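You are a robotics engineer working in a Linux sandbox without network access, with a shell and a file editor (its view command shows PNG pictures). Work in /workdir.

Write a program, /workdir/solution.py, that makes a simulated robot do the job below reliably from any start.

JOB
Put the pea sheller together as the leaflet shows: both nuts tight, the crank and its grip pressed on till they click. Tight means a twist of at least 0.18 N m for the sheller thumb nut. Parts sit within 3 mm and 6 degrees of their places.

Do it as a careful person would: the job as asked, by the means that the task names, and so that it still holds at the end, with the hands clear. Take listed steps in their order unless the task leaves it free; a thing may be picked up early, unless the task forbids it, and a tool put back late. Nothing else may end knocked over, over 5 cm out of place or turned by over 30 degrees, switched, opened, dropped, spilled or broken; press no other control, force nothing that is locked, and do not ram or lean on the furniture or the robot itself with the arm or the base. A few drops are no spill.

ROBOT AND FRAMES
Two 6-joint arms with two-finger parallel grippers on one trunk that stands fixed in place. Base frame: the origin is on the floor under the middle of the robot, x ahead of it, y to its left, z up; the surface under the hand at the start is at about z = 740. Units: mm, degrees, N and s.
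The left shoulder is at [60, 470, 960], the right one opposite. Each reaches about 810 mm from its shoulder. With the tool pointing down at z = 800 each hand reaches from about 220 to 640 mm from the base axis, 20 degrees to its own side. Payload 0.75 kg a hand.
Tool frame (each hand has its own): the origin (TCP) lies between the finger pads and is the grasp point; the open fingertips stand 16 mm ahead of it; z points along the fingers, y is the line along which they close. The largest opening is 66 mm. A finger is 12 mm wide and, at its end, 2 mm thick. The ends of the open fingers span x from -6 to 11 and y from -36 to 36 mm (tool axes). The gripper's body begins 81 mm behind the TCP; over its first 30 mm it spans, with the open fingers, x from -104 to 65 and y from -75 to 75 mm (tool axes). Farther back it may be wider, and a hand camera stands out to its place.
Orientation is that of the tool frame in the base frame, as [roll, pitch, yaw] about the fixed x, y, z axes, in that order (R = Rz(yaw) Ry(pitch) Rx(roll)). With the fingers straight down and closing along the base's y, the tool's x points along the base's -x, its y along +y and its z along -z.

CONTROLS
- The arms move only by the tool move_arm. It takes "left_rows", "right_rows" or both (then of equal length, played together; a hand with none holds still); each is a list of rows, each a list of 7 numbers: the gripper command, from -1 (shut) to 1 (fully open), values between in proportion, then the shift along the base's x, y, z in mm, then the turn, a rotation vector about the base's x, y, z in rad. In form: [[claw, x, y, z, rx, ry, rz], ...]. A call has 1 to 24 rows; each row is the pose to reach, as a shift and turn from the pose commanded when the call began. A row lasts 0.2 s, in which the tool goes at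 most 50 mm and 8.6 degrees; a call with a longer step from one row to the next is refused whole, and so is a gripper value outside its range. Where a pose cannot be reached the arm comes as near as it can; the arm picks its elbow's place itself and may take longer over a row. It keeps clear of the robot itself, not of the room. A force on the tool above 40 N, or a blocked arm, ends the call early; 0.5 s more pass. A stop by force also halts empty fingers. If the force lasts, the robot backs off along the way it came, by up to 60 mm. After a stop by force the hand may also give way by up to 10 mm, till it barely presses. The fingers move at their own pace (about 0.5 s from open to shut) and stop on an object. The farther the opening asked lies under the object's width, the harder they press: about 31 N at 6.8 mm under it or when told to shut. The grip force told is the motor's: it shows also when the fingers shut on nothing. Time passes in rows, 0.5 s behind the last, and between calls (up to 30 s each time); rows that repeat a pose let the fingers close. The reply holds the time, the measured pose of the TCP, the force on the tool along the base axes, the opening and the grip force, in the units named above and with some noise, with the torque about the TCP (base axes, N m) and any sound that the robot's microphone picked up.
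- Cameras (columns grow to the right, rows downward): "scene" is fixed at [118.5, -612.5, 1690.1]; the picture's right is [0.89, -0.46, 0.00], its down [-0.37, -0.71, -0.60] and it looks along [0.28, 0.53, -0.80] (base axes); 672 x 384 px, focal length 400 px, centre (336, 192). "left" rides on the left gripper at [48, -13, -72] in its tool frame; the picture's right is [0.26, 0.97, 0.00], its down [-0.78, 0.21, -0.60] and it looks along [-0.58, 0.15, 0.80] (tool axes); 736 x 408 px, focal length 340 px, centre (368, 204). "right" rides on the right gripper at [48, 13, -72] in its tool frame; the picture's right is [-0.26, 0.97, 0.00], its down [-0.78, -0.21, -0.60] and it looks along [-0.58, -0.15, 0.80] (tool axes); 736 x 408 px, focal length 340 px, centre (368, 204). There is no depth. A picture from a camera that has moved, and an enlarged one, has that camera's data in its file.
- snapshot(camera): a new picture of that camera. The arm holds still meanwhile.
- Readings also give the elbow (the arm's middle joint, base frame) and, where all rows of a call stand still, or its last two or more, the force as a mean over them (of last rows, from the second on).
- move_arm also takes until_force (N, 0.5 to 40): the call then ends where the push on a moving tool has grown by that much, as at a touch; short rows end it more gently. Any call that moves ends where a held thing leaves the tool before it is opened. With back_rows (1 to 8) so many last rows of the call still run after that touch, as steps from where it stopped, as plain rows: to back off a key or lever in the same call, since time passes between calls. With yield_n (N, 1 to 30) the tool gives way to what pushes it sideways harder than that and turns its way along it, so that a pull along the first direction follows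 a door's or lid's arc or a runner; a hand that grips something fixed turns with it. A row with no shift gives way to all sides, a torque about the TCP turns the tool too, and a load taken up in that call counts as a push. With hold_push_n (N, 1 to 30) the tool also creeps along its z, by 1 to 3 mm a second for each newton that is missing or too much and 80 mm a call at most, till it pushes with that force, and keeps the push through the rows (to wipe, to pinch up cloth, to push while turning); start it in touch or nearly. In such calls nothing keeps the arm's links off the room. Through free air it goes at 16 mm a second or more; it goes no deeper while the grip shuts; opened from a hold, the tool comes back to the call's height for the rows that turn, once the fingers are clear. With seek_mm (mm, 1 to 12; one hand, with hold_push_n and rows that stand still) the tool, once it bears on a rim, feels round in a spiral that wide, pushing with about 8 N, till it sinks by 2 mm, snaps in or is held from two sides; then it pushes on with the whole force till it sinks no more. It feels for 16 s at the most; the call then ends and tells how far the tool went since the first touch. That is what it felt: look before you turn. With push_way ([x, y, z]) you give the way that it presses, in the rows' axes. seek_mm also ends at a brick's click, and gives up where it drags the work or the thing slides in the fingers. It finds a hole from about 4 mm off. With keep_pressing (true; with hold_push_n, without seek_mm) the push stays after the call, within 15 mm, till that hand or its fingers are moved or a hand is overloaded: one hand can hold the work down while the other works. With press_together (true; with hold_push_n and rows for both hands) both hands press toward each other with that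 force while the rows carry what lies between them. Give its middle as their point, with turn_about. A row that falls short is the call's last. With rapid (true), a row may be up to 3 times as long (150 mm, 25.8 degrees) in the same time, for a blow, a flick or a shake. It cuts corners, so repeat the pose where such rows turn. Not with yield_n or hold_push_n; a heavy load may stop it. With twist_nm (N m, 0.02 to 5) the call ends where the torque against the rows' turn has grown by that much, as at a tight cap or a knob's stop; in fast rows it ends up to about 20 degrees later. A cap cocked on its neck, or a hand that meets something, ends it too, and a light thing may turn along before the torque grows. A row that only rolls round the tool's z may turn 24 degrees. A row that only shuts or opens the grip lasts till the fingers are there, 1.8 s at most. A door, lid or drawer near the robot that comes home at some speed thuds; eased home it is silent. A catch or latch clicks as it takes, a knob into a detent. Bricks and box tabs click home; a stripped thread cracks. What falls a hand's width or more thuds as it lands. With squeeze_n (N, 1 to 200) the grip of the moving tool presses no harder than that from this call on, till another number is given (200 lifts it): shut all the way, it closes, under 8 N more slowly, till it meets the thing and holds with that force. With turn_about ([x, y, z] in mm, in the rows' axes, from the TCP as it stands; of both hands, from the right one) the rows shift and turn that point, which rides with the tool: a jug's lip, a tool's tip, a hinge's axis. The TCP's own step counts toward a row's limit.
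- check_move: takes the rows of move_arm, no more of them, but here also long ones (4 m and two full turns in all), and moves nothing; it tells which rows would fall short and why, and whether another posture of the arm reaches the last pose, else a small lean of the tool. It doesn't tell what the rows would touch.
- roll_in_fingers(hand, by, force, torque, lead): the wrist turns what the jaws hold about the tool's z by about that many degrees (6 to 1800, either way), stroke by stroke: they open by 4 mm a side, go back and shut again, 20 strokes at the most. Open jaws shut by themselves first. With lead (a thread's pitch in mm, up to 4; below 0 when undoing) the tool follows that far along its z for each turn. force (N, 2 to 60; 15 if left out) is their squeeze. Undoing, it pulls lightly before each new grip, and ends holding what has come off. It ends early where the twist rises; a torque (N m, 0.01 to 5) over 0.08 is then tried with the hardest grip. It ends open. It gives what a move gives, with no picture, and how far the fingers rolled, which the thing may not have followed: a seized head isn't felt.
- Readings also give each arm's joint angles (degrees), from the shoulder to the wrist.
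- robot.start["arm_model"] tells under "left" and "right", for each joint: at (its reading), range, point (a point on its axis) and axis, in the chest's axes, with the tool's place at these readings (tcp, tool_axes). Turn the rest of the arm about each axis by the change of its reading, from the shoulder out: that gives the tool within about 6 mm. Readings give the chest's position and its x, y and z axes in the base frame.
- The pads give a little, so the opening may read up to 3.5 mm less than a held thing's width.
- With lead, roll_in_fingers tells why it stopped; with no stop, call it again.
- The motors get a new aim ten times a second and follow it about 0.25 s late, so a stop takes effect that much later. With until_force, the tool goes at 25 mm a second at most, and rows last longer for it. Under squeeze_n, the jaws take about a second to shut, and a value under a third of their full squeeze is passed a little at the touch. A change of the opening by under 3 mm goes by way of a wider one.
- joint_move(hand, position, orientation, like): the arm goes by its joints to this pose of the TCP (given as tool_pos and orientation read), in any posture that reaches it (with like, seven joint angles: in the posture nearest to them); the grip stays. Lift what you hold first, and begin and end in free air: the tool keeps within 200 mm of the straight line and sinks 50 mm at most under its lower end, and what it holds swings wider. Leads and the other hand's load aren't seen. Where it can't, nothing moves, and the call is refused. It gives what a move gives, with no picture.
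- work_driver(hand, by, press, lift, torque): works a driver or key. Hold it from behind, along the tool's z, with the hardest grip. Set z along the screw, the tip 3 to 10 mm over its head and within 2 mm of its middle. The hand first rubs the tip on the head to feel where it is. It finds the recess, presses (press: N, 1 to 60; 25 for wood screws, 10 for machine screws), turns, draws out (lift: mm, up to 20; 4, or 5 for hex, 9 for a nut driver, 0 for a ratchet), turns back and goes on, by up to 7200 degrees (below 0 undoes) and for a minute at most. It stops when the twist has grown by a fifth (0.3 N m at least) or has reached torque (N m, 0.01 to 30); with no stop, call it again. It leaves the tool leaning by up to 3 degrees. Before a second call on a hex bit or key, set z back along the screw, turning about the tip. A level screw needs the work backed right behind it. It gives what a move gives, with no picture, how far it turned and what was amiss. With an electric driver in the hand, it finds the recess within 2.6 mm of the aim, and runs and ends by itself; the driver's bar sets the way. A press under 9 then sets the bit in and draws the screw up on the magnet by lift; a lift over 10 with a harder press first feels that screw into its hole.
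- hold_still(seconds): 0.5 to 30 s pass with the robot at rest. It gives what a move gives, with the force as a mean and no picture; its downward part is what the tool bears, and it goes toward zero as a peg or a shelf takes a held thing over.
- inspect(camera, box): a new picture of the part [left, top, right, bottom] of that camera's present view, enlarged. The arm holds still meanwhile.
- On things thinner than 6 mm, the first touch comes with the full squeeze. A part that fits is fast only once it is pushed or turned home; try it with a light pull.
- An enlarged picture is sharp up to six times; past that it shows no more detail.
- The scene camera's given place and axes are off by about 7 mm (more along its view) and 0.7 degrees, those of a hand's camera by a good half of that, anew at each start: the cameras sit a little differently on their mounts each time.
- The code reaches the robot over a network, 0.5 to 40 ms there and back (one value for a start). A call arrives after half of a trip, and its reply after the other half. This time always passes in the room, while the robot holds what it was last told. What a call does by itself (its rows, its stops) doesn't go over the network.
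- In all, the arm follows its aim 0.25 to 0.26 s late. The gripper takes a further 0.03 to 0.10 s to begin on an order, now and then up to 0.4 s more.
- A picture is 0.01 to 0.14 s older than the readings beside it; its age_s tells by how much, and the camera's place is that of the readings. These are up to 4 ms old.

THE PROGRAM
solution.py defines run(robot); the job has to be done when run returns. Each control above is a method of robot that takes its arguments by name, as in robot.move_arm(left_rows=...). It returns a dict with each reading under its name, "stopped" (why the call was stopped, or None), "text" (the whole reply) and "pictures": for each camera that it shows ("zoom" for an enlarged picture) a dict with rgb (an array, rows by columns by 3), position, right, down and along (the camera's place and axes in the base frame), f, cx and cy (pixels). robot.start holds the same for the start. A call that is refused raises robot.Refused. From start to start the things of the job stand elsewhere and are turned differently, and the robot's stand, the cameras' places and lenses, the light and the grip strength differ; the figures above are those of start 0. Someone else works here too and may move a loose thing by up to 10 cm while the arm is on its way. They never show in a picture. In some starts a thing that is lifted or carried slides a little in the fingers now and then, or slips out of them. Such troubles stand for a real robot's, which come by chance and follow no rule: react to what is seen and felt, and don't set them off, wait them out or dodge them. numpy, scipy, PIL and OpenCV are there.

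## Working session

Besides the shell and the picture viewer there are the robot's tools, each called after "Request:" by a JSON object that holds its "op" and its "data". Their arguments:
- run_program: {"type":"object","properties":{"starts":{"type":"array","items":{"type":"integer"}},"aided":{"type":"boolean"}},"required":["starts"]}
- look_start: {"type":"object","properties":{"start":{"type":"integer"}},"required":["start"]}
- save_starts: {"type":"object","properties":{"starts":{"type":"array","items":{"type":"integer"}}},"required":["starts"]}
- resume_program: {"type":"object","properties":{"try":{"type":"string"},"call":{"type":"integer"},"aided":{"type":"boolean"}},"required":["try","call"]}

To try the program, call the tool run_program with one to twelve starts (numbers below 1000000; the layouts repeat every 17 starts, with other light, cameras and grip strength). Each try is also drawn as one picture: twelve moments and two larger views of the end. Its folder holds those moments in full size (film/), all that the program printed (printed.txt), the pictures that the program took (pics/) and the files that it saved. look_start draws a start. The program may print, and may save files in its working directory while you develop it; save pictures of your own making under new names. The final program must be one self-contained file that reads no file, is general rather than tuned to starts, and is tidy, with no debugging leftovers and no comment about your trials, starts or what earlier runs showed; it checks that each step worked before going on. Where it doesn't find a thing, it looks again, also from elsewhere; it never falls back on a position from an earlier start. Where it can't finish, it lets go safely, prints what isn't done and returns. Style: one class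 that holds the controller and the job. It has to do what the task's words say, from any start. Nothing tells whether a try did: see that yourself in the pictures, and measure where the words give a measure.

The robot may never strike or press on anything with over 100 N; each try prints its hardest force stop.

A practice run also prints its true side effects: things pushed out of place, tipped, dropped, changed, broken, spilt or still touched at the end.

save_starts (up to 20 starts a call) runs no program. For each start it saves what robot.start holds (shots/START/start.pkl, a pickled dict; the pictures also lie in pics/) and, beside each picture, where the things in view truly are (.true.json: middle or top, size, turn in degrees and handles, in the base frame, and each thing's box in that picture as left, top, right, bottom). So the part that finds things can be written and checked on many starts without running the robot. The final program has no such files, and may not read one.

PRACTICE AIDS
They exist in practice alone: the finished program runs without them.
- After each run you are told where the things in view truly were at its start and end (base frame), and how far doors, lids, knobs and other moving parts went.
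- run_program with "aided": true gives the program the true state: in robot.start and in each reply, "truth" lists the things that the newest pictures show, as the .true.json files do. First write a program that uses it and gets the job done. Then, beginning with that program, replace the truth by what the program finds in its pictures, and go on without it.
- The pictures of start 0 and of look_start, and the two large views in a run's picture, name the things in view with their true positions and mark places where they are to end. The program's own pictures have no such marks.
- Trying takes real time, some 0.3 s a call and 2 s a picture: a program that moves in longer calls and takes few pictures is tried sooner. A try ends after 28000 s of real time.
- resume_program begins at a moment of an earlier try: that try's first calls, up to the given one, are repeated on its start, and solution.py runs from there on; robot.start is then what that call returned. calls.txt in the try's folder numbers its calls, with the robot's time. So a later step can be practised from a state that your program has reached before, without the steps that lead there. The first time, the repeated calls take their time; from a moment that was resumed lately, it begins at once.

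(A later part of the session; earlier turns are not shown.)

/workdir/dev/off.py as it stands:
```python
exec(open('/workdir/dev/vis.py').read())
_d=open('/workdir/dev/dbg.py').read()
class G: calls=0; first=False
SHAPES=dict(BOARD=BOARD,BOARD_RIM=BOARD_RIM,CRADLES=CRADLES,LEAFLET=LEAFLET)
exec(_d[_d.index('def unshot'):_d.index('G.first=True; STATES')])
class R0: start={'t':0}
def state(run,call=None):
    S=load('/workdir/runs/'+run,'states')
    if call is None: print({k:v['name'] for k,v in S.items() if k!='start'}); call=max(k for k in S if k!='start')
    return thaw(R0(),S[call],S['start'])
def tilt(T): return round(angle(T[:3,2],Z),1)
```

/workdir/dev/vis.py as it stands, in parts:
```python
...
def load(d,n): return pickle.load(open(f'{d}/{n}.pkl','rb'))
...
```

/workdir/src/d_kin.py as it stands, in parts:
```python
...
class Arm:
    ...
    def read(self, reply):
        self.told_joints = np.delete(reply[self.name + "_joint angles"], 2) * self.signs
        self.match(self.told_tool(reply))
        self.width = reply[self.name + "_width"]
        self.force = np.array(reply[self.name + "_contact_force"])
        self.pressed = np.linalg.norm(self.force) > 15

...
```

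```bash
cd /workdir && for s in 55 57 64; do echo "== $s"; grep "=====.*thumb\|roll [0-9]\|SETBACK\|!!\|misfit thumb" runs/031_start$s/o.txt | sed -n '/=====.*thumb/,$p' | cut -c1-170; done; for s in 54 56 58 59 60 61 66 68; do echo "== $s";  grep -A0 "roll 60\|roll 310 True" runs/031_start$s/o.txt | cut -c1-170; done
```

```text
== 55
===== [607 767s] thumb nut cpu 177 wall 1320
[633 800s] misfit thumb nut 0.81 259 [ 0.1  0.8 -0.   0.2 -0.2  0.5]  v 212
[642 814s] roll 310 False J6 154.39 at [-62.3  19.8 174.8] tilt 0.2 F [-0.4 -0.5  3.9] M [0.16, 0.15, 0.05] w 25.2 20.7
[650 827s] roll 310 False J6 154.18 at [-62.1  19.7 173.9] tilt 0.2 F [ 0.6 -0.2  1.2] M [0.02, 0.03, 0.02] w 25.7 21.1
[658 839s] roll 310 False J6 154.1 at [-62.3  19.7 173.7] tilt 0.1 F [-1.4  0.8  0.3] M [0.12, -0.01, 0.03] w 26.0 21.7
[666 852s] roll 310 False J6 154.47 at [-62.2  19.8 173.5] tilt 0.2 F [-0.8  0.2  1.2] M [0.26, 0.05, 0.01] w 26.0 20.9
[674 864s] roll 310 False J6 154.17 at [-62.5  19.5 171.4] tilt 0.2 F [-0.7  1.1  1.1] M [0.02, 0.11, 0.05] w 25.2 21.0
[682 876s] roll 310 False J6 154.15 at [-62.2  20.2 170.3] tilt 0.2 F [ 0.5  0.5 -0.7] M [0.06, 0.06, 0.06] w 26.1 21.0
[690 889s] roll 310 False J6 153.82 at [-62.6  19.3 170.5] tilt 0.0 F [0.  1.2 1.6] M [0.0, 0.21, 0.13] w 26.0 20.8
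[698 899s] roll 310 True J6 -129.01 at [-56.   18.7 170.8] tilt 0.9 F [ 4.7 -9.8 -1.8] M [0.01, 0.15, -0.24] w 23.8 21.1
[709 914s] roll 60 True J6 -101.26 at [-58.2  15.7 170.8] tilt 0.3 F [ 0.5 -2.1 -6.1] M [0.11, 0.26, -0.1] w 24.3 20.5
[715 918s] misfit thumb nut 0.68 259 [ 0.5  2.6 -0.  -0.1 -0.2  0.6]  v 215
===== [715 918s] thumb nut cpu 181 wall 1516
[746 954s] misfit thumb nut 0.73 226 [ 0.7  0.3  0.  -0.  -0.2 -0.2]  v 222
[754 969s] roll 310 False J6 154.0 at [ 62.1  20.5 176.7] tilt 0.3 F [ 2.3 -2.8  5.5] M [0.15, 0.11, 0.06] w 25.6 20.7
[763 982s] roll 310 False J6 154.13 at [ 61.8  20.  174.9] tilt 0.3 F [ 1.  -1.   3.7] M [0.02, 0.1, 0.03] w 25.4 20.9
[771 995s] roll 310 False J6 154.24 at [ 61.5  19.2 174.9] tilt 0.3 F [-0.1  1.   2.2] M [-0.06, 0.03, 0.02] w 25.7 21.0
[779 1007s] roll 310 False J6 154.49 at [ 61.3  18.7 172.3] tilt 0.1 F [-0.3  1.9  4.4] M [0.07, 0.03, 0.08] w 25.8 20.7
[787 1020s] roll 310 False J6 154.41 at [ 61.4  19.2 171.7] tilt 0.1 F [ 1.6 -2.8  5.7] M [0.17, 0.0, 0.03] w 25.4 20.9
[795 1033s] roll 310 False J6 153.93 at [ 62.   19.6 172.5] tilt 0.1 F [-1.7  3.3 -0.3] M [-0.14, 0.04, 0.01] w 25.5 21.4
[803 1046s] roll 310 False J6 154.37 at [ 61.8  20.  172.6] tilt 0.2 F [ 0.6 -0.4  3.6] M [0.09, 0.08, 0.05] w 26.0 21.3
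[811 1058s] !! move_arm ['stopped in row 6 (left hand): the held thing left the tool; the commanded pose is now the measured one']
[811 1058s] roll 310 True J6 -39.35 at [ 67.2   4.4 173.3] tilt 1.6 F [ 0.6 -2.9  7.1] M [0.08, 0.0, -0.03] w 0.0 16.7
[823 1072s] !! move_arm ['stopped in row 9 (left hand): the held thing left the tool; the commanded pose is now the measured one']
[823 1072s] roll 60 True J6 -114.97 at [ 49.5  31.2 168.6] tilt 1.8 F [ 1.6 -0.7  0.3] M [0.04, 0.05, -0.03] w 0.3 16.4
[828 1077s] SETBACK the frame isn't where it was v 224 ['install', 'verify', 'misfit', 'check_frame']
[834 1083s] misfit thumb nut 0.69 263 [ 1.9 -1.5  0.1 -3.1  1.8 -0.3]  v 227
[837 1088s] SETBACK the frame isn't where it was v 228 ['install', 'tighten', 'check_frame']
[843 1096s] misfit thumb nut 0.71 263 [ 1.9 -1.4  0.1 -2.2  1.1 -0.3]  v 231
[846 1101s] SETBACK the frame isn't where it was v 232 ['install', 'tighten', 'check_frame']
[852 1108s] misfit thumb nut 0.7 263 [ 1.9 -1.3  0.  -2.2  0.9 -0.5]  v 235
[855 1113s] SETBACK the frame isn't where it was v 236 ['install', 'tighten', 'check_frame']
[861 1120s] misfit thumb nut 0.69 260 [ 2.2 -1.5 -0.  -2.6 -0.4 -0.7]  v 239
[870 1132s] roll 310 True J6 -139.56 at [ 64.7  18.2 170.1] tilt 0.4 F [ 5. -8.  2.] M [0.1, 0.22, -0.17] w 24.6 21.2
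[881 1146s] roll 60 False J6 -95.48 at [ 67.5   6.2 172.8] tilt 0.8 F [-13.3   8.   -1.7] M [-0.09, 0.01, -0.01] w 7.1 20.9
[882 1148s] !! move_arm ['stopped in row 2 (left hand): the held thing left the tool; the commanded pose is now the measured one']
[885 1152s] SETBACK the arm was stopped: stopped in row 2 (left hand): the held thing left the tool; the commanded pose is now the measured one v 240 ['install', 'tighten
[891 1157s] misfit thumb nut 0.7 259 [ 2.3 -1.2 -0.   0.1  0.3 -0.3]  v 243
[899 1168s] roll 310 True J6 -135.38 at [ 60.2  20.7 169.4] tilt 0.3 F [-2.2  1.1  1.9] M [-0.08, -0.28, -0.04] w 25.4 20.6
[910 1182s] roll 60 False J6 -95.99 at [ 63.5  17.1 170.7] tilt 1.3 F [-2.7  1.9 -1.3] M [-0.08, -0.02, 0.25] w 25.4 20.7
[916 1186s] misfit thumb nut 0.71 257 [ 1.5  2.4 -0.  -0.3 -0.1  0.2]  v 246
[949 1230s] !! move_arm ['heard: snap']
[981 1271s] !! move_arm ['heard: snap']
== 57
===== [809 994s] thumb nut cpu 239 wall 1655
[839 1026s] misfit thumb nut 0.76 262 [-1.   0.2 -0.  -0.2 -0.5  0.1]  v 320
[847 1038s] roll 310 False J6 154.28 at [-62.2  19.9 176.2] tilt 0.4 F [-0.9  2.4  1.2] M [-0.1, -0.02, 0.01] w 25.1 32.9
[855 1050s] roll 310 False J6 154.49 at [-62.2  19.6 172.8] tilt 0.2 F [ 2.4 -2.8  3.1] M [-0.12, 0.0, 0.0] w 25.0 32.8
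[864 1064s] roll 310 False J6 154.17 at [-62.3  19.8 173.8] tilt 0.2 F [-0.2  1.7 -0.6] M [-0.15, 0.0, 0.01] w 25.7 32.8
[872 1077s] roll 310 False J6 154.47 at [-62.4  19.2 172.8] tilt 0.2 F [-0.6 -0.4  3.5] M [-0.11, 0.0, 0.02] w 25.7 33.1
[880 1090s] roll 310 False J6 154.27 at [-62.3  19.7 172.2] tilt 0.3 F [-3.   3.9  0. ] M [-0.23, 0.08, 0.04] w 25.1 32.9
[891 1105s] roll 310 False J6 154.43 at [-62.1  20.2 170.9] tilt 0.4 F [ 3.5 -3.9  6. ] M [0.05, 0.08, 0.0] w 25.6 33.3
[899 1118s] roll 310 False J6 154.2 at [-62.2  20.  169.8] tilt 0.1 F [-3.   2.2  0. ] M [-0.16, -0.01, 0.08] w 25.9 33.4
[907 1128s] roll 310 True J6 -124.92 at [-56.5  18.  169.4] tilt 1.1 F [ 5.9 -9.9  0.9] M [0.11, 0.13, -0.35] w 24.9 32.6
[917 1139s] roll 60 True J6 -141.28 at [-60.   19.6 171.1] tilt 0.6 F [ 2.1 -3.   2.8] M [0.09, 0.21, -0.06] w 25.2 33.3
[923 1144s] misfit thumb nut 0.66 258 [-1.1  2.2 -0.1 -0.8 -0.4  1.1]  v 323
===== [923 1144s] thumb nut cpu 242 wall 1848
[938 1163s] !! move_arm ['heard: thud', 'stopped in row 10 (left hand): the held thing left the tool; the commanded pose is now the measured one']
[938 1163s] SETBACK the arm was stopped: stopped in row 10 (left hand): the held thing left the tool; the commanded pose is now the measured one v 326 ['install', 'fit_pa
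[984 1214s] misfit thumb nut 0.7 263 [-0.9 -0.5 -0.  -0.9  0.6  1.2]  v 345
[994 1232s] roll 310 False J6 154.05 at [ 65.6  19.6 175.1] tilt 0.4 F [-2.7 -4.3  4.2] M [0.09, 0.06, 0.0] w 25.3 33.3
[1002 1245s] roll 310 False J6 154.55 at [ 63.   20.1 176.1] tilt 0.0 F [0.7 1.  4.1] M [-0.07, 0.32, 0.02] w 25.1 33.3
[1011 1258s] roll 310 False J6 153.95 at [ 62.6  20.3 172.9] tilt 0.2 F [3.1 0.4 0. ] M [-0.08, 0.3, 0.05] w 24.9 33.2
[1020 1272s] roll 310 False J6 153.91 at [ 63.6  20.1 171.3] tilt 0.2 F [-1.4 -2.5  0.1] M [0.07, 0.07, 0.06] w 25.7 33.2
[1028 1284s] roll 310 False J6 154.59 at [ 63.4  20.  173.4] tilt 0.2 F [-1.1 -4.1  0. ] M [0.02, 0.13, -0.01] w 25.5 33.0
[1036 1297s] roll 310 False J6 154.52 at [ 63.   20.  173.1] tilt 0.2 F [ 1.  -2.7 -0.7] M [0.03, 0.24, 0.03] w 25.3 33.0
[1044 1310s] roll 310 False J6 154.12 at [ 63.1  20.5 171. ] tilt 0.1 F [ 0.2 -1.1  0.4] M [-0.07, 0.29, 0.04] w 25.2 33.0
[1052 1321s] roll 310 True J6 -97.55 at [ 66.   22.8 170.7] tilt 0.6 F [ 1.2  1.  -1.4] M [0.07, -0.16, -0.17] w 25.2 33.0
[1063 1336s] roll 60 True J6 -111.4 at [ 66.   24.4 169.8] tilt 0.2 F [-1.9 -1.3  1.3] M [0.03, -0.08, -0.36] w 24.9 33.5
[1069 1340s] misfit thumb nut 0.72 263 [ 0.5 -0.2  0.   0.8  0.3 -0.3]  v 348
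[1140 1442s] !! move_arm ['heard: snap']
[1173 1480s] !! move_arm ['heard: snap']
== 64
===== [824 1071s] thumb nut cpu 235 wall 1653
[853 1103s] misfit thumb nut 0.66 258 [-0.4  2.5  0.  -0.3 -0.2  0.7]  v 295
[861 1113s] roll 310 False J6 154.07 at [-62.4  19.6 175.8] tilt 0.1 F [-3.   1.7  0.2] M [-0.01, -0.03, 0.02] w 25.8 29.0
[869 1125s] roll 310 False J6 154.23 at [-62.4  19.6 175.4] tilt 0.1 F [-1.9  1.9 -0.5] M [-0.1, 0.01, 0.0] w 25.6 28.8
[877 1138s] roll 310 False J6 154.13 at [-62.8  18.9 173.9] tilt 0.2 F [-1.7  2.   2.2] M [-0.22, -0.04, 0.02] w 25.2 29.0
[886 1151s] roll 310 False J6 154.13 at [-62.5  20.  172.2] tilt 0.8 F [-1.1 -0.1 -0.1] M [-0.06, 0.02, 0.01] w 25.4 29.0
[894 1163s] roll 310 False J6 154.18 at [-62.4  19.4 171.7] tilt 0.2 F [-0.9  1.7  1.7] M [-0.2, 0.0, 0.03] w 25.8 29.3
[902 1176s] roll 310 False J6 154.2 at [-62.3  20.  172.1] tilt 0.4 F [-2.5  1.6 -0.7] M [0.06, 0.05, 0.0] w 25.6 28.8
[910 1189s] roll 310 False J6 154.0 at [-62.9  18.7 171.1] tilt 0.2 F [-3.1  2.9  0.9] M [-0.21, -0.02, 0.06] w 25.0 29.0
[918 1199s] roll 310 True J6 -114.33 at [-61.3  18.4 170.5] tilt 0.2 F [ 1.6 -1.2  0.8] M [0.07, 0.1, -0.18] w 25.2 29.2
[926 1209s] roll 60 True J6 -125.5 at [-58.7  18.7 170.7] tilt 1.0 F [ 1.4 -1.9  0.9] M [0.1, 0.2, -0.29] w 24.8 29.4
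[932 1213s] misfit thumb nut 0.62 260 [ 0.1  2.7 -0.   0.  -0.1  0.9]  v 298
===== [932 1213s] thumb nut cpu 239 wall 1843
[962 1246s] misfit thumb nut 0.68 259 [ 2.1 -1.6 -0.   0.1  0.4  0.1]  v 305
[970 1260s] roll 310 False J6 153.95 at [ 62.1  19.9 174.4] tilt 0.3 F [ 1.3 -1.1 -0.1] M [-0.08, -0.01, 0.03] w 25.2 28.7
[978 1272s] roll 310 False J6 154.21 at [ 62.3  19.9 172.7] tilt 0.3 F [ 3.7 -5.1  8.8] M [0.11, 0.15, 0.04] w 25.1 28.8
[986 1285s] roll 310 False J6 154.14 at [ 61.3  18.5 171.2] tilt 0.4 F [-0.4 -0.3  0.8] M [0.01, 0.18, 0.04] w 25.7 29.3
[995 1299s] roll 310 False J6 154.02 at [ 61.6  19.3 172.4] tilt 0.2 F [-3.6  4.4  0.8] M [-0.04, -0.04, 0.04] w 25.9 29.2
[1003 1312s] roll 310 False J6 154.26 at [ 61.7  18.9 171.2] tilt 0.3 F [-6.2  7.5 -0.2] M [-0.26, 0.0, 0.01] w 25.1 28.7
[1011 1324s] roll 310 False J6 154.03 at [ 61.9  20.  170. ] tilt 0.1 F [-2.2  3.3 -0.1] M [0.04, 0.0, 0.01] w 25.3 28.7
[1019 1337s] roll 310 False J6 154.33 at [ 61.7  19.  167.7] tilt 0.1 F [-0.7  0.   1.7] M [-0.02, 0.15, 0.01] w 25.6 29.1
[1027 1348s] roll 310 True J6 -86.01 at [ 60.3  23.3 169.3] tilt 0.5 F [-0.6  1.  -0.1] M [-0.08, -0.01, -0.19] w 25.7 28.4
[1038 1359s] roll 60 True J6 -142.13 at [ 60.2  19.8 172.4] tilt 1.1 F [ 0.2 -0.4  0.3] M [-0.01, 0.05, -0.05] w 25.6 28.7
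[1044 1364s] misfit thumb nut 0.67 259 [ 0.5  2.   0.   0.2 -0.3  0.7]  v 308
[1074 1411s] !! move_arm ['heard: snap']
[1108 1451s] !! move_arm ['heard: snap']
== 54
[906 1161s] roll 310 True J6 -113.53 at [-60.4  19.  170.7] tilt 0.2 F [ 1.5 -0.2  0.7] M [0.03, 0.08, -0.24] w 25.3 33.2
--
[916 1172s] roll 60 True J6 -139.59 at [-62.1  19.6 170.8] tilt 0.7 F [ 1.3 -1.8  1.1] M [0.06, 0.23, -0.08] w 25.4 33.2
--
[1034 1331s] roll 310 True J6 -123.74 at [ 63.7  19.4 172.3] tilt 0.3 F [ 2.6 -2.9  2.7] M [0.1, 0.02, -0.38] w 25.2 32.7
--
[1043 1340s] roll 60 True J6 -146.11 at [ 62.7  19.7 168.9] tilt 0.9 F [ 0.  -0.6 -0.3] M [-0.04, 0.02, -0.11] w 25.2 33.2
== 56
[781 1022s] roll 310 True J6 -119.22 at [-61.9  19.2 170.7] tilt 0.2 F [ 0.6 -0.6 -0.2] M [-0.09, -0.03, -0.22] w 24.9 32.8
--
[790 1031s] roll 60 True J6 -143.06 at [-61.9  19.7 171.2] tilt 0.2 F [-0.5 -0.2  0.4] M [0.0, 0.04, -0.07] w 25.3 33.0
--
[891 1176s] roll 310 True J6 -61.86 at [ 62.   20.  170.1] tilt 0.2 F [ 2.3 -2.4  4.8] M [0.18, 0.04, -0.11] w 25.0 32.9
--
[903 1189s] roll 60 True J6 -133.15 at [ 60.1  20.  173.7] tilt 0.6 F [ 1.2 -2.5  2.4] M [0.1, 0.07, -0.11] w 25.2 33.2
== 58
[883 1304s] roll 310 True J6 -114.2 at [-63.4  18.4 169.5] tilt 0.5 F [ 4.5  4.2 -5. ] M [-0.48, 0.16, -0.14] w 25.0 32.9
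--
[891 1313s] roll 60 True J6 -140.15 at [-61.8  20.5 171.7] tilt 0.3 F [0.9 1.5 0.2] M [-0.19, 0.11, -0.12] w 25.2 32.8
--
[990 1454s] roll 310 True J6 -132.54 at [ 62.8  19.7 168.9] tilt 0.3 F [ 1.7 -2.8  3.8] M [0.1, 0.09, -0.41] w 25.1 33.3
--
[999 1463s] roll 60 True J6 -152.54 at [ 62.4  20.4 172.8] tilt 0.4 F [ 2.1 -3.5  2.9] M [0.05, 0.11, -0.15] w 25.8 32.4
== 59
[838 1073s] roll 310 True J6 -54.34 at [-62.1  17.5 168.4] tilt 0.5 F [-1.9  1.6  0.3] M [0.02, 0.07, -0.16] w 25.4 22.9
--
[847 1083s] roll 60 True J6 -143.52 at [-61.8  20.  172.4] tilt 1.0 F [-1.5  1.8 -2.9] M [-0.1, -0.03, -0.12] w 25.8 23.4
--
[984 1278s] roll 310 True J6 -126.4 at [ 64.4  27.  169.4] tilt 1.2 F [10.4  8.  -4.5] M [-0.2, 0.05, -0.31] w 23.8 22.6
--
[995 1291s] roll 60 True J6 -133.1 at [ 64.8  24.8 171.9] tilt 0.4 F [ 0.9  0.6 -0.7] M [0.27, 0.01, -0.32] w 24.6 23.1
== 60
[911 1134s] roll 310 True J6 -99.68 at [-65.7  21.1 167.1] tilt 0.4 F [-0.9  0.1  0.1] M [-0.12, -0.06, -0.38] w 25.4 33.0
--
[920 1144s] roll 60 True J6 -150.8 at [-61.   20.3 170.4] tilt 0.6 F [-1.9  1.9 -1.7] M [-0.14, 0.01, -0.18] w 25.4 32.2
--
[1026 1291s] roll 310 True J6 -105.2 at [ 61.4  17.5 167.3] tilt 0.4 F [-1.2  0.2  1.4] M [0.06, -0.01, -0.32] w 25.3 32.7
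--
[1037 1303s] roll 60 True J6 -130.48 at [ 62.6  20.1 170.9] tilt 0.9 F [1.7 2.9 0.1] M [-0.15, 0.03, -0.14] w 25.3 32.9
== 61
[907 1177s] roll 310 True J6 -127.75 at [-63.6  20.8 172.8] tilt 0.3 F [ 2.5 -2.9  3.3] M [0.0, 0.06, -0.36] w 25.4 33.2
--
[917 1188s] roll 60 True J6 -151.08 at [-62.9  19.9 171.5] tilt 0.7 F [ 2.4 -3.3  1.1] M [0.05, 0.09, -0.16] w 25.5 32.8
--
[1017 1319s] roll 310 True J6 -125.79 at [ 64.2  19.6 171.3] tilt 0.5 F [ 1.3 -2.   3.9] M [0.08, 0.07, -0.34] w 25.3 33.3
--
[1027 1330s] roll 60 True J6 -148.97 at [ 61.6  19.8 170.7] tilt 0.3 F [-1.4  2.  -2.8] M [-0.08, -0.17, -0.2] w 25.4 33.0
== 66
[763 966s] roll 310 True J6 -121.79 at [-60.9  19.7 170.9] tilt 0.3 F [ 1.  -0.6 -0.1] M [-0.06, -0.06, -0.3] w 25.4 32.8
--
[771 975s] roll 60 True J6 -145.28 at [-61.4  20.2 171.3] tilt 0.4 F [ 1.  -1.   0.5] M [0.02, 0.0, -0.1] w 25.5 32.8
--
[871 1112s] roll 310 True J6 -52.62 at [ 62.7  18.1 168.5] tilt 0.2 F [0.6 0.9 2.8] M [0.09, 0.12, -0.19] w 25.3 33.0
--
[879 1122s] roll 60 True J6 -141.06 at [ 60.8  20.  173.2] tilt 1.2 F [ 2.7 -3.1  2. ] M [0.1, 0.18, -0.08] w 25.2 33.2
== 68
[774 976s] roll 310 True J6 -94.73 at [-60.7  22.2 169.6] tilt 0.2 F [-0.7 -1.2  0.1] M [0.06, -0.05, -0.06] w 25.8 23.2
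--
[782 988s] roll 60 True J6 -96.59 at [-65.2  13.9 171.4] tilt 0.4 F [ 0. -1.  0.] M [-0.09, -0.04, -0.19] w 24.3 22.9
--
[883 1129s] roll 310 True J6 -120.79 at [ 57.3  22.8 169.9] tilt 1.1 F [ 2.4 -8.8 -5.8] M [0.11, 0.16, -0.27] w 24.6 23.1
--
[893 1141s] roll 60 True J6 -120.22 at [ 56.5  23.  171.5] tilt 0.3 F [ 0.6 -0.8  2.5] M [0.14, 0.17, -0.05] w 24.6 23.1
```

```bash
cd /workdir && cat > /tmp/t9.py <<'EOF'
exec(open('/workdir/dev/off.py').read())
import glob,collections
L=collections.defaultdict(list)
for d in sorted(glob.glob('/workdir/runs/03*_start*')):
    H=load(d,'shots')
    for i,s in enumerate(H):
        if s['by'][0]=='gauge' and s['fits']: L[s['fits'][0][0]].append(round(s['fits'][0][4]))
for k,v in L.items(): print(k,len(v),sorted(v)[:8])
EOF
python3 /tmp/t9.py;  grep -v "   sight" runs/031_start66/o.txt | sed -n '/=====.*crank cpu/,/SETBACK/p' | cut -c1-200
```

```text
bearing fork 138 [262, 267, 268, 268, 268, 268, 276, 278]
spring 122 [64, 64, 65, 67, 70, 72, 72, 73]
white pea catcher 56 [222, 235, 252, 252, 285, 290, 292, 292]
yellow hull catcher 115 [0, 0, 25, 28, 155, 162, 165, 168]
green roller 83 [348, 374, 374, 375, 375, 376, 376, 377]
cream roller 75 [316, 339, 343, 345, 360, 380, 380, 382]
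pressure block 114 [50, 55, 138, 139, 157, 158, 160, 161]
pod guide 118 [553, 558, 558, 562, 565, 567, 570, 572]
bridge 63 [179, 180, 191, 192, 194, 195, 195, 199]
thumb nut 107 [172, 174, 176, 178, 179, 180, 180, 180]
crank 85 [198, 200, 201, 205, 208, 210, 210, 212]
crank grip 126 [119, 120, 130, 131, 176, 178, 179, 179]
===== [885 1126s] crank cpu 174 wall 1742
[889 1134s] prepare crank right at [ 264.  -263.9  754.4] moved [-1.2  1.9 -0.3] tilt 0.3 m 0.75 w 24 way [ 0.   0.3 -1. ] spot [368.3  -6.9 740.4] v 263
[900 1147s] pick width 23.0 fit 0.7 466.5 [ 0.  -0.9 -0.5] hold-nom [ 0.  -0.8  0.   0.9  0.   0.2]
[901 1147s] gauge 0.65 429 d [ 0.2 -0.9  0.  -0.2 -0.1  1.1] w 23.0 v 265
[903 1151s] gauge 0.64 433 d [ 0.4  0.6  0.3  0.   0.  -0. ] w 23.0 v 266
[905 1154s]   settle True [ 0.   0.7 -0.1] [0.2 0.1 0.2] n 1
[912 1163s] prepare crank right at [393.5  -0.2 754.9] moved [0.2 0.3 1.6] tilt 1.0 m 0.73 w 24 way [ 0.7  0.  -0.7] spot None v 267
[923 1178s] pick width 22.3 fit 0.66 364.5 [-2.9 -1.2 -1.4] hold-nom [ 0.   0.9  0.   0.3  0.  -0.3]
[924 1178s] gauge 0.72 212 d [ 0.1 -0.4  0.7 -1.6 -0.2  3.3] w 22.3 v 269
[928 1186s] gauge 0.7 212 d [-0.2  0.3  0.1 -0.5 -0.1  0.8] w 22.3 v 271
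[932 1190s]   settle True [-0.4 -0.3  0.5] [ 0.7  0.7 -0. ] n 3
[936 1196s] feed True [ 7.4  1.2 -3.3] [ 0.2 -0.5 -0.2] calls 4
[937 1198s]    pressing [ 6.   1.7 -5.2] [ 0.1 -0.8 -0.2] F [ 17.1 -10.4   6.2] w 21.9
[938 1198s]    pressing [ 5.2  1.9 -5.1] [ 0.2 -1.1 -0.4] F [ 24.1 -13.9   8.8] w 21.9
[939 1199s]    pressing [ 3.3  2.9 -5.3] [ 0.4 -1.1 -0.5] F [ 27.2 -14.1   9.6] w 22.4
[940 1200s]    pressing [ 0.7  4.4 -5.2] [ 0.3 -0.9 -0.3] F [ 27.4 -14.4   9.2] w 21.6
[941 1201s]    pressing [-1.3  5.6 -5.1] [ 0.2 -1.  -0.2] F [ 28.4 -15.2   9.7] w 22.0
[942 1202s]    pressing [-3.4  7.1 -4.8] [ 0.1 -1.  -0.1] F [ 26.3 -12.5   9.4] w 22.0
[943 1202s]    pressing [-5.6  8.2 -4.9] [-0.  -1.  -0.1] F [ 27.6 -12.9   9.2] w 22.0
[944 1203s]    pressing [-8.8  9.8 -4.7] [-0.2 -1.  -0. ] F [ 29.5 -13.8   8.6] w 22.0
[946 1206s]    pressing [-3.7  6.4 -3.9] [-0.  -0.9 -0.6] F [-10.    4.5  -5. ] w 21.9
[952 1210s] sight_crank 0.2 420.75 pin at [91.  0. 21.] [-0.3  0.1 10.  -0.   0.9 -0.5] v 273
[953 1210s] misfit crank 0.5 314 [ 0.8  3.2 -1.9  1.2  1.3 10.3]  v 274
[956 1212s] sight_crank 0.2 505.5 pin at [91.  0. 21.] [-0.2  0.1 -4.9  0.3  0.8  0.1] v 276
[957 1212s] misfit crank 0.46 514 [-0.1 -0.7  2.   1.4  0.8  9.3]  v 277
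[960 1217s] sight_crank 0.3 464.25 pin at [91.  0. 21.] [ 0.1  0.2  5.8  0.3 -0.2  1. ] v 279
[961 1217s] misfit crank 0.65 458 [ 1.   1.5  1.8  2.5  1.8 10.5]  v 280
[964 1221s] sight_crank 0.14 323.25 pin at [91.  0. 21.] [ -0.2   0.2 -16.8   0.2   0.7  -1.4] v 282
[965 1221s] misfit crank 0.51 415 [ 1.4  3.  -2.4  2.   0.7 10.6]  v 283
[965 1221s] SETBACK the crank doesn't sit in its seat v 283 ['install', 'verify']
```

```bash
cd /workdir && cp -r src bak/src_$(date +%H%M) && wc -l src/*.py && cat src/g_find.py
```

```text
   246 src/a_geom.py
   267 src/b_shapes.py
   262 src/c_view.py
   171 src/d_kin.py
   225 src/e_arm.py
   151 src/f_plan.py
   311 src/g_find.py
   137 src/h_grasp.py
   292 src/i_handle.py
   306 src/j_job.py
  2368 total

    # ------------------------------------------------------------ telling how a part lies

    def ground(self, points, inset=0.0):
        """The height of the table, or of a board on it, under points."""
        boards = [place for name, (_, place) in self.furniture.items() if name.endswith("board")]
        return self.table + 9 * sum((np.abs(points - place[:3, 3])[..., :2] + inset < (160, 135)).all(-1) for place in boards)

    def guesses(self, kind, view, point, evidence, reach, leaning):
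        """The poses near a point whose outlines suit the evidence best, lying flat or leaning."""
        small = kind.shape.radius < 45
        ups = kind.leanings(55 if small else 16, 18 if small else 15) if leaning and not kind.vague else kind.ups
        places = [pose(point - r @ kind.shape.centre, r) for r in kind.attitudes(ups, 15 if small else 10)]
        result = []
        for score, place in view.match(kind.shape, places, evidence, reach) if places else ():
            centre = apply(place, kind.shape.centre)
            height = centre[2] - apply(place, kind.shape.corners)[:, 2].min()
            result.append((score, shifted(place, view.on_level(view.project(centre), self.table + 5 + height) - centre)))
        return result

    def judge(self, kind, view, place, evidence, others, reach=None):
        """Fits a pose to one picture; a pose that sinks into the ground counts for less."""
        loose = spread(8, 5 + 0.05 * kind.shape.radius)
        if kind.vague:
            upward = unit(place[2, :3] * (Z if abs(place[2, 2]) > 0.7 else X + Y))
            place = place @ pose(kind.shape.centre, swing(upward, place[2, :3])) @ pose(-kind.shape.centre)
            loose[:3, :3] *= np.outer(upward, upward) + 0.005 * np.eye(3)
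        fit = view.fit(kind.shape, place, loose, others, reach=reach or 1.5 + 0.06 * kind.shape.radius, rounds=12)
        outline = max(view.match(kind.shape, [fit.pose], evidence, 0, 40)[0][0], 0)
        corners = apply(fit.pose, kind.shape.corners)
        tolerance = 2 + (0.01 + kind.shape.size_doubt) * (view.eye[2] - self.table)
        outline /= 1 + max((self.ground(corners, 8) - corners[:, 2]).max() / tolerance - 1, 0) ** 2
        depth = np.r_[0, 0, 0, 0.02 * apply(inv(fit.pose), view.eye)]
        covariance = np.linalg.inv(np.linalg.inv(loose) + fit.information) + spread(0.3, 0.2) + np.outer(depth, depth)
        return Thing(kind, fit.pose, covariance, view, np.sqrt(fit.score * outline), (fit.score - 0.3) * fit.length * outline ** 2)

    def recognise(self, kinds, view, point, others=(), reach=None):
        """Ways in which a part of those kinds could lie near a point, the likeliest first."""
        evidence = {kind: view.evidence(kind.paints, others, point[2] - 5) for kind in kinds}
        found = []
        for leaning in (False, True)[:2 - all(kind.vague for kind in kinds)]:
            guesses = {kind: self.guesses(kind, view, point, evidence[kind], reach or 0.6 * kind.shape.radius, leaning)
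                       for kind in kinds}
            least = max([0.4] + [0.82 * guessed[0][0] for guessed in guesses.values() if guessed])
            found += [self.judge(kind, view, place, evidence[kind], others)
                      for kind in kinds for score, place in guesses[kind][:12] if score > least]
            if not found:
                return []
            best = max(found, key=lambda thing: thing.merit)
            kinds = [best.kind]
            if best.kind.shape.radius > 45 and best.merit > 0.7:
                break
        return sorted((thing for thing in found if thing.kind is best.kind), key=lambda thing: -thing.support)

    def examine(self, thing, view):
        """Looks for a part where it should lie, and weighs what is found against its last picture."""
        kind, others = thing.kind, self.bodies([thing])
        others += [body for body in self.screens(thing)[len(others):] if not view.unhidden(thing.corners, [body], False).all()]
        earlier, level = thing.view, thing.centre[2] - 5
        evidence = view.evidence(kind.paints, others, level)
        start = view.match(kind.shape, [thing.pose], evidence, 10, 40)[0][1]
        found = [self.judge(kind, view, start, evidence, others), *self.recognise([kind], view, thing.centre, others)[:4]]
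        found = [new for new in found if new.merit > 0.44]
        if earlier is not None and found:
            evidence = earlier.evidence(kind.paints, others, level)
            for new in found:
                rays = unit([new.centre - view.eye, earlier.eye - thing.centre]).T
                along = np.linalg.solve(rays.T @ rays + 0.01 * np.eye(2), rays.T @ (thing.centre - new.centre))[0]
                old = self.judge(kind, earlier, shifted(new.pose, np.clip(along, -15, 15) * rays[:, 0]), evidence, others)
                if old.merit > 0.5 and np.linalg.norm(old.centre - new.centre) < 20:
                    new.absorb(old.pose, old.covariance + spread(0.5, 1.2))
                    new.support, new.sightings = new.support + old.support, 2
        if found:
            vars(thing).update(vars(max(found, key=lambda new: new.support)))
            self.rest(thing)
        return bool(found)

    def rest(self, thing):
        """Uses the knowledge that a loose part lies on the table or on a board."""
        if "leaflet" not in self.furniture:
            return
        lowest = thing.corners[thing.corners[:, 2].argmin()]
        tilt = min(angle(thing.pose[:3, :3] @ twin[:3, :3] @ up, Z) for twin in thing.kind.twins for up in thing.kind.ups)
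        level = min(self.ground(thing.centre), self.ground(lowest) if tilt > 2.5 else np.inf)
        gap = level - lowest[2] + 2 * (thing.kind in ROLLERS)
        upward = np.r_[0, 0, 0, thing.pose[2, :3]]
        variance = upward @ thing.covariance @ upward + 0.7 ** 2
        if gap ** 2 < 9 * variance:
            gain = thing.covariance @ upward / variance
            thing.pose, thing.covariance = nudge(thing.pose, gain * gap), thing.covariance - variance * np.outer(gain, gain)

    def close_up(self, arm, thing):
        return self.look(arm, thing.centre, 1.6 * thing.shape.radius + 45)

    # ------------------------------------------------------------ surveying the table

    def missing(self):
        kinds = [thing.kind for thing in self.things]
        return [kind for kind in dict.fromkeys(KIT) if kinds.count(kind) < KIT.count(kind)]

    def scan(self, arm, view):
        """Looks closely at each patch of paint that no known thing explains, and at things seen only once."""
        for thing in [thing for thing in self.things if thing.sightings < 2 and thing.seat is None]:
            if (view.shows(thing.corners, self.bodies([thing])).mean() > 0.9 and view.scale(thing.centre) > 0.6
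                    and (thing.view is None or angle(thing.view.eye - thing.centre, view.eye - thing.centre) > 15)
                    and not self.examine(thing, self.close_up(arm, thing))):
                self.things.remove(thing)
        known = len(self.things)
        for paint, point, extent in view.blobs(self.bodies(), self.table + 14):
            kinds = [kind for kind in dict.fromkeys(KIT) if kind.paints[0] == paint and 0.7 < extent / kind.shape.radius < 3.2]
            if (kinds and view.scale(point) > 0.55 and (point[:2] > self.top[0] - 10).all() and (point[:2] < self.top[1]).all()
                    and view.unhidden(point[None] - 12 * unit(point - view.eye) - 14 * Z, self.bodies()[known:])[0]
                    and not any(thing.shape.distance(apply(inv(thing.pose), [point]))[0] < 8 for thing in self.things)):
                found = self.recognise(kinds, self.look(arm, point, 1.3 * extent + 50), point, self.bodies())
                if found and found[0].merit > 0.55:
                    self.things.append(found[0])
                    self.rest(found[0])

    def spot_frame(self, view):
        """The pose of the frame with all that is mounted on it, searched for afresh in one picture; or None."""
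        seats = [thing.seat for thing in self.things if thing.seat is not None]
        shape = Shape(FRAME.shape.pieces + [piece.moved(seat.place) for seat in seats for piece in seat.kind.shape.pieces], 3.0)
        evidence = (view.evidence(FRAME.paints) + view.evidence(FRAME.paints + [seat.kind.paints[0] for seat in seats])) / 2
        points = [point for paint, point, extent in view.blobs((), self.table + 70, False) if paint == "blue" and extent > 100][:2]
        facing, fits = 0, [Fit(None)]
        if self.frame is not None:
            facing, points = heading(self.frame[:3, 0]), points[:1] + [apply(self.frame, shape.centre)]
        rotations = [turn(Z, facing + degrees) for degrees in range(-90, 90, 5)]
        for point, depth in itertools.product(points, (0.9, 0.95, 1, 1.05, 1.1)):
            places = [pose(view.eye + depth * (point - view.eye) - r @ shape.centre, r) for r in rotations]
            for _, place in view.match(shape, places, evidence, 90, 30)[:3]:
                fits.append(view.fit(shape, place, spread(5, 30), reach=12, rounds=21))
        best = max(fits, key=lambda fit: fit.score * min(fit.length, 600))
        return best.pose if best.score > 0.33 else None

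    def find_frame(self, arm):
        """Finds the frame where it was last seen or else afresh, trying several viewpoints."""
        last = [] if self.frame is None else [self.frame[:2, 3]]
        for x, y in last + [(470, 70), (420, 180), (420, -40), (560, 70), (350, 70)]:
            if self.lookout(arm, np.array([x, y, self.table + 30]), 360, 25, -40 * arm.side):
                view, others = self.look(arm), self.bodies([FRAME])
                if last:
                    self.doubt_frame(1, 3)
                    if self.sight_frame(arm, view, others) is not None:
                        return
                seen = self.spot_frame(view)
                if seen is not None:
                    self.frame = pose((*seen[:2, 3], self.table), turn(Z, heading(seen[:3, 0])))
                    self.doubt_frame(5, 30)
                    if self.sight_frame(arm, view, self.bodies([FRAME]), seen) is not None:
                        return
        raise Setback("the frame wasn't found")

    def study_frame(self, arm):
        """Calibrates an arm on the frame from several sides; tells how much better the studs fit than turned about."""
        shape, sightings, agreement = Shape(studs(), 1.0), 0, 0.0
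        for azimuth, slant in ((-40, 30), (-100, 35), (30, 30), (170, 15), (-70, 20), (0, 20), (-140, 25), (-30, 45)):
            if sightings == 4 or not self.lookout(arm, apply(self.frame, (0, 0, 60)), 290, slant, azimuth * arm.side):
                continue
            view = self.look(arm)
            if self.sight_frame(arm, view, guess=self.spot_frame(view) if sightings == 0 else None) is not None:
                sightings += 1
                if sightings > 2:
                    view = self.look(arm, apply(self.frame, (0, 0, 150)), 130)
                    scores = [view.fit(shape, self.frame @ twin, spread(0.3, 1)).score for twin in FRAME.twins]
                    agreement += scores[0] - scores[1]
        if sightings < 3:
            raise Setback("the %s camera didn't see the frame well" % arm.name)
        return agreement

    def sweep_table(self, arm, cells, seen, times, azimuth=None, searching=False):
        """Looks over the cells on an arm's side till each has been seen that often; gives the pictures."""
        near = np.linalg.norm(cells[:, None] - cells, axis=2)
        ours = (cells[:, 1] - 40) * arm.side > 0
        views = []
        while True:
            gain = (near < 140) @ (np.maximum(times - seen, 0) ** 2 * ours) * (seen < times) * ours
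            if gain.max() < (2 if searching else 5) or searching and not self.missing():
                return views
            target = gain.argmax()
            seen[near[target] < 45] += 1
            if self.lookout(arm, cells[target], 370, 20 if azimuth is None else 30, azimuth):
                views.append(self.look(arm))
                self.scan(arm, views[-1])
                if searching:
                    self.weed()
                seen += views[-1].shows(cells + 15 * Z, self.bodies()[-1:], 25) & (np.linalg.norm(cells - views[-1].eye, axis=1) < 560)

    def cells(self):
        """Points all over the table, but for those under the frame and the leaflet."""
        xs, ys = (np.arange(low + 15, high, 35) for low, high in self.top.T)
        cells = np.array([(x, y, self.table) for x in xs for y in ys])
        for shape, place in [(FRAME.shape, self.frame), *([self.furniture["leaflet"]] if "leaflet" in self.furniture else [])]:
            cells = cells[shape.distance(apply(inv(place), cells + Z)) > 0]
        return cells

    def mosaic(self, views, xs, ys, height):
        """The colours on a level, put together from several pictures; NaN where none shows them."""
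        points = np.stack([*np.meshgrid(xs, ys, indexing="ij"), np.full((len(xs), len(ys)), height)], -1)
        total = np.zeros(points.shape)
        for view in views:
            free = ~view.covered([(FRAME.shape, self.frame)], 3)
            layers = np.dstack([chroma(view.rgb) - view.wood, np.ones_like(free)]).astype(np.float32) * free[..., None]
            nearness = (300 / np.linalg.norm(points - view.eye, axis=2)) ** 8
            total += cv2.remap(layers, view.project(points).astype(np.float32), None, cv2.INTER_NEAREST) * nearness[..., None]
        return np.where(total[..., 2:] > 1e-5, total[..., :2] / (total[..., 2:] + 1e-12), np.nan)

    @staticmethod
    def lay(values, length, width, yaw=0.0):
        """For each 2 mm cell, how much higher the values are inside than outside the near edge and
        the sides of a rectangle whose near edge is centred there."""
        half = int(max(length, width / 2) / 2) + 25
        grid = 2.0 * np.stack(np.mgrid[-half:half + 1, -half:half + 1], -1) @ turn(Z, yaw)[:2, :2]
        depth = np.minimum(grid[..., 0], width / 2 - np.abs(grid[..., 1]))
        template = np.clip(depth, -1, 1) * (np.abs(depth) < 16) * (grid[..., 0] < length)
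        known = np.isfinite(values).astype(np.float32)
        inside, outside = (np.maximum(sign * template, 0).astype(np.float32) for sign in (1, -1))
        means = [cv2.filter2D(np.nan_to_num(values).astype(np.float32), -1, band, borderType=cv2.BORDER_CONSTANT)
                 / (cv2.filter2D(known, -1, band, borderType=cv2.BORDER_CONSTANT) + 0.1 * band.sum()) for band in (inside, outside)]
        return means[0] - means[1]

    @staticmethod
    def step(places, profile, low, high):
        """Where between low and high a profile rises most."""
        rise = np.convolve(profile, np.repeat([1.0, -1.0], 6), "same")
        return places[np.where((places > low) & (places < high), np.nan_to_num(rise), -9).argmax()] - 1

    def map_furniture(self, views):
        """Finds the two boards, the table's edges and the leaflet; a wall runs along the left edge."""
        xs, ys = np.arange(150, 860, 2.0), np.arange(-850, 950, 2.0)
        u, v = self.mosaic(views, xs, ys, self.table + 9).transpose(2, 0, 1)
        pale = self.lay(np.where((np.abs(u) < 0.13) & (np.abs(v) < 0.13), -u, np.nan), 300, 270)
        sides = [np.where(np.outer((xs > 260) & (xs < 420), np.abs(ys - self.frame[1, 3] - 300 * arm.side) < 160), pale, -1)
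                 for arm in self.arms]
        row = sum(side.max(1) for side in sides).argmax()
        boards = [np.array([xs[row] + 160, ys[side[row].argmax()], self.table]) for side in sides]
        for arm, board in zip(self.arms, boards):
            self.furniture[arm.name + " board"], self.furniture[arm.name + " rim"] = (BOARD, pose(board)), (BOARD_RIM, pose(board))
        middle = np.mean(boards, axis=0)
        u, v = self.mosaic(views, xs, ys, self.table).transpose(2, 0, 1)
        redness = np.ma.masked_invalid(np.clip(u, -0.2, 0.1))
        rows = redness[:, np.abs(ys - middle[1]) < 550].mean(1).filled(np.nan)
        columns = redness[np.abs(xs - middle[0]) < 160].mean(0).filled(np.nan)
        near = self.step(xs, rows, middle[0] - 280, middle[0] - 175)
        right = self.step(ys, columns, boards[1][1] - 520, boards[1][1] - 200)
        left = self.step(ys, -columns, boards[0][1] + 200, boards[0][1] + 520)
        self.top = np.array([(near, right), (middle[0] + 300, left)])
        self.furniture["wall"] = (self.furniture["wall"][0], pose((0, left, 0)))
        allowed = np.outer(xs > middle[0] + 120, np.abs(ys - middle[1]) < 250)
        scores = {yaw: self.lay(-np.clip(v, -0.25, 0), 40, 422, yaw) * allowed for yaw in np.arange(-20, 21, 1.0)}
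        yaw = max(scores, key=lambda yaw: scores[yaw].max())
        row, column = np.unravel_index(scores[yaw].argmax(), u.shape)
        self.furniture["leaflet"] = (LEAFLET, pose((xs[row], ys[column], self.table), turn(Z, yaw)))
        self.furniture["unknown"] = (Shape(box((middle[0] + 280, 1100), (-800, 800), (700, 810)), 100), pose())

    def weed(self):
        """Forgets what can't be a part: things off the table or in the leaflet, and the worst of too many."""
        shape, place = self.furniture["leaflet"]
        kept = []
        for thing in sorted(self.things, key=lambda thing: (thing.seat is None, -thing.merit - 0.2 * thing.sightings)):
            if (thing.seat is not None or (thing.centre[:2] > self.top[0]).all() and (thing.centre[:2] < self.top[1]).all()
                    and shape.distance(apply(inv(place), [thing.centre]))[0] > 0
                    and [other.kind for other in kept].count(thing.kind) < KIT.count(thing.kind)):
                kept.append(thing)
        self.things = kept

    def search(self, rounds=4):
        """Looks where parts got lost and then over the table, from a new side each round, till none is missing."""
        haunts, self.haunts = self.haunts, []
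        for azimuth, point in itertools.product((None, 60, -60), haunts):
            arm = self.arms[int(point[1] < 40)]
            if self.missing() or any(thing.sightings < 2 and np.linalg.norm(thing.centre - point) < 150
                                     for thing in self.things if thing.seat is None):
                self.park(self.other(arm))
                if self.lookout(arm, point, 340, 20 if azimuth is None else 30, azimuth):
                    self.scan(arm, self.look(arm))
                    self.weed()
        cells = self.cells()
        for azimuth in (None, 60, -60, 150)[:rounds]:
            seen = np.zeros(len(cells))
            for arm in self.arms:
                if self.missing():
                    self.park(self.other(arm))
                    self.sweep_table(arm, cells, seen, 1, azimuth, searching=True)

    def survey(self):
        """Calibrates both arms and finds the frame, the furniture and the parts."""
        left, right = self.arms
        for arm in self.arms:
            self.calibrate_mount(arm, self.view(arm, self.robot.start["pictures"][arm.name]))
        self.park(right)
        self.find_frame(left)
        agreement = self.study_frame(left)
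        self.park(left)
        if agreement + self.study_frame(right) < 0:
            about = np.eye(36)
            about[30:, 30:] = adjoint(FRAME.twins[1])
            self.frame, self.doubt = self.frame @ FRAME.twins[1], about @ self.doubt @ about.T
        cells = self.cells()
        middling = np.abs(cells[:, 1] - self.frame[1, 3])
        seen = 1.0 * (cells[:, 0] > 650) * (1 + (middling < 150)) + (middling > 520) + (cells[:, 0] < 280)
        views = self.sweep_table(right, cells, seen, 2)
        self.park(right)
        views += self.sweep_table(left, cells, seen, 2)
        self.map_furniture(views)
        self.weed()
        for thing in self.things:
            self.rest(thing)
            if thing.kind in ROLLERS:
                self.furniture[thing.kind.name + " cradles"] = (CRADLES, pose(thing.pose[:3, 3], turn(Z, heading(thing.pose[:3, 2]) + 90)))
        self.search()
```

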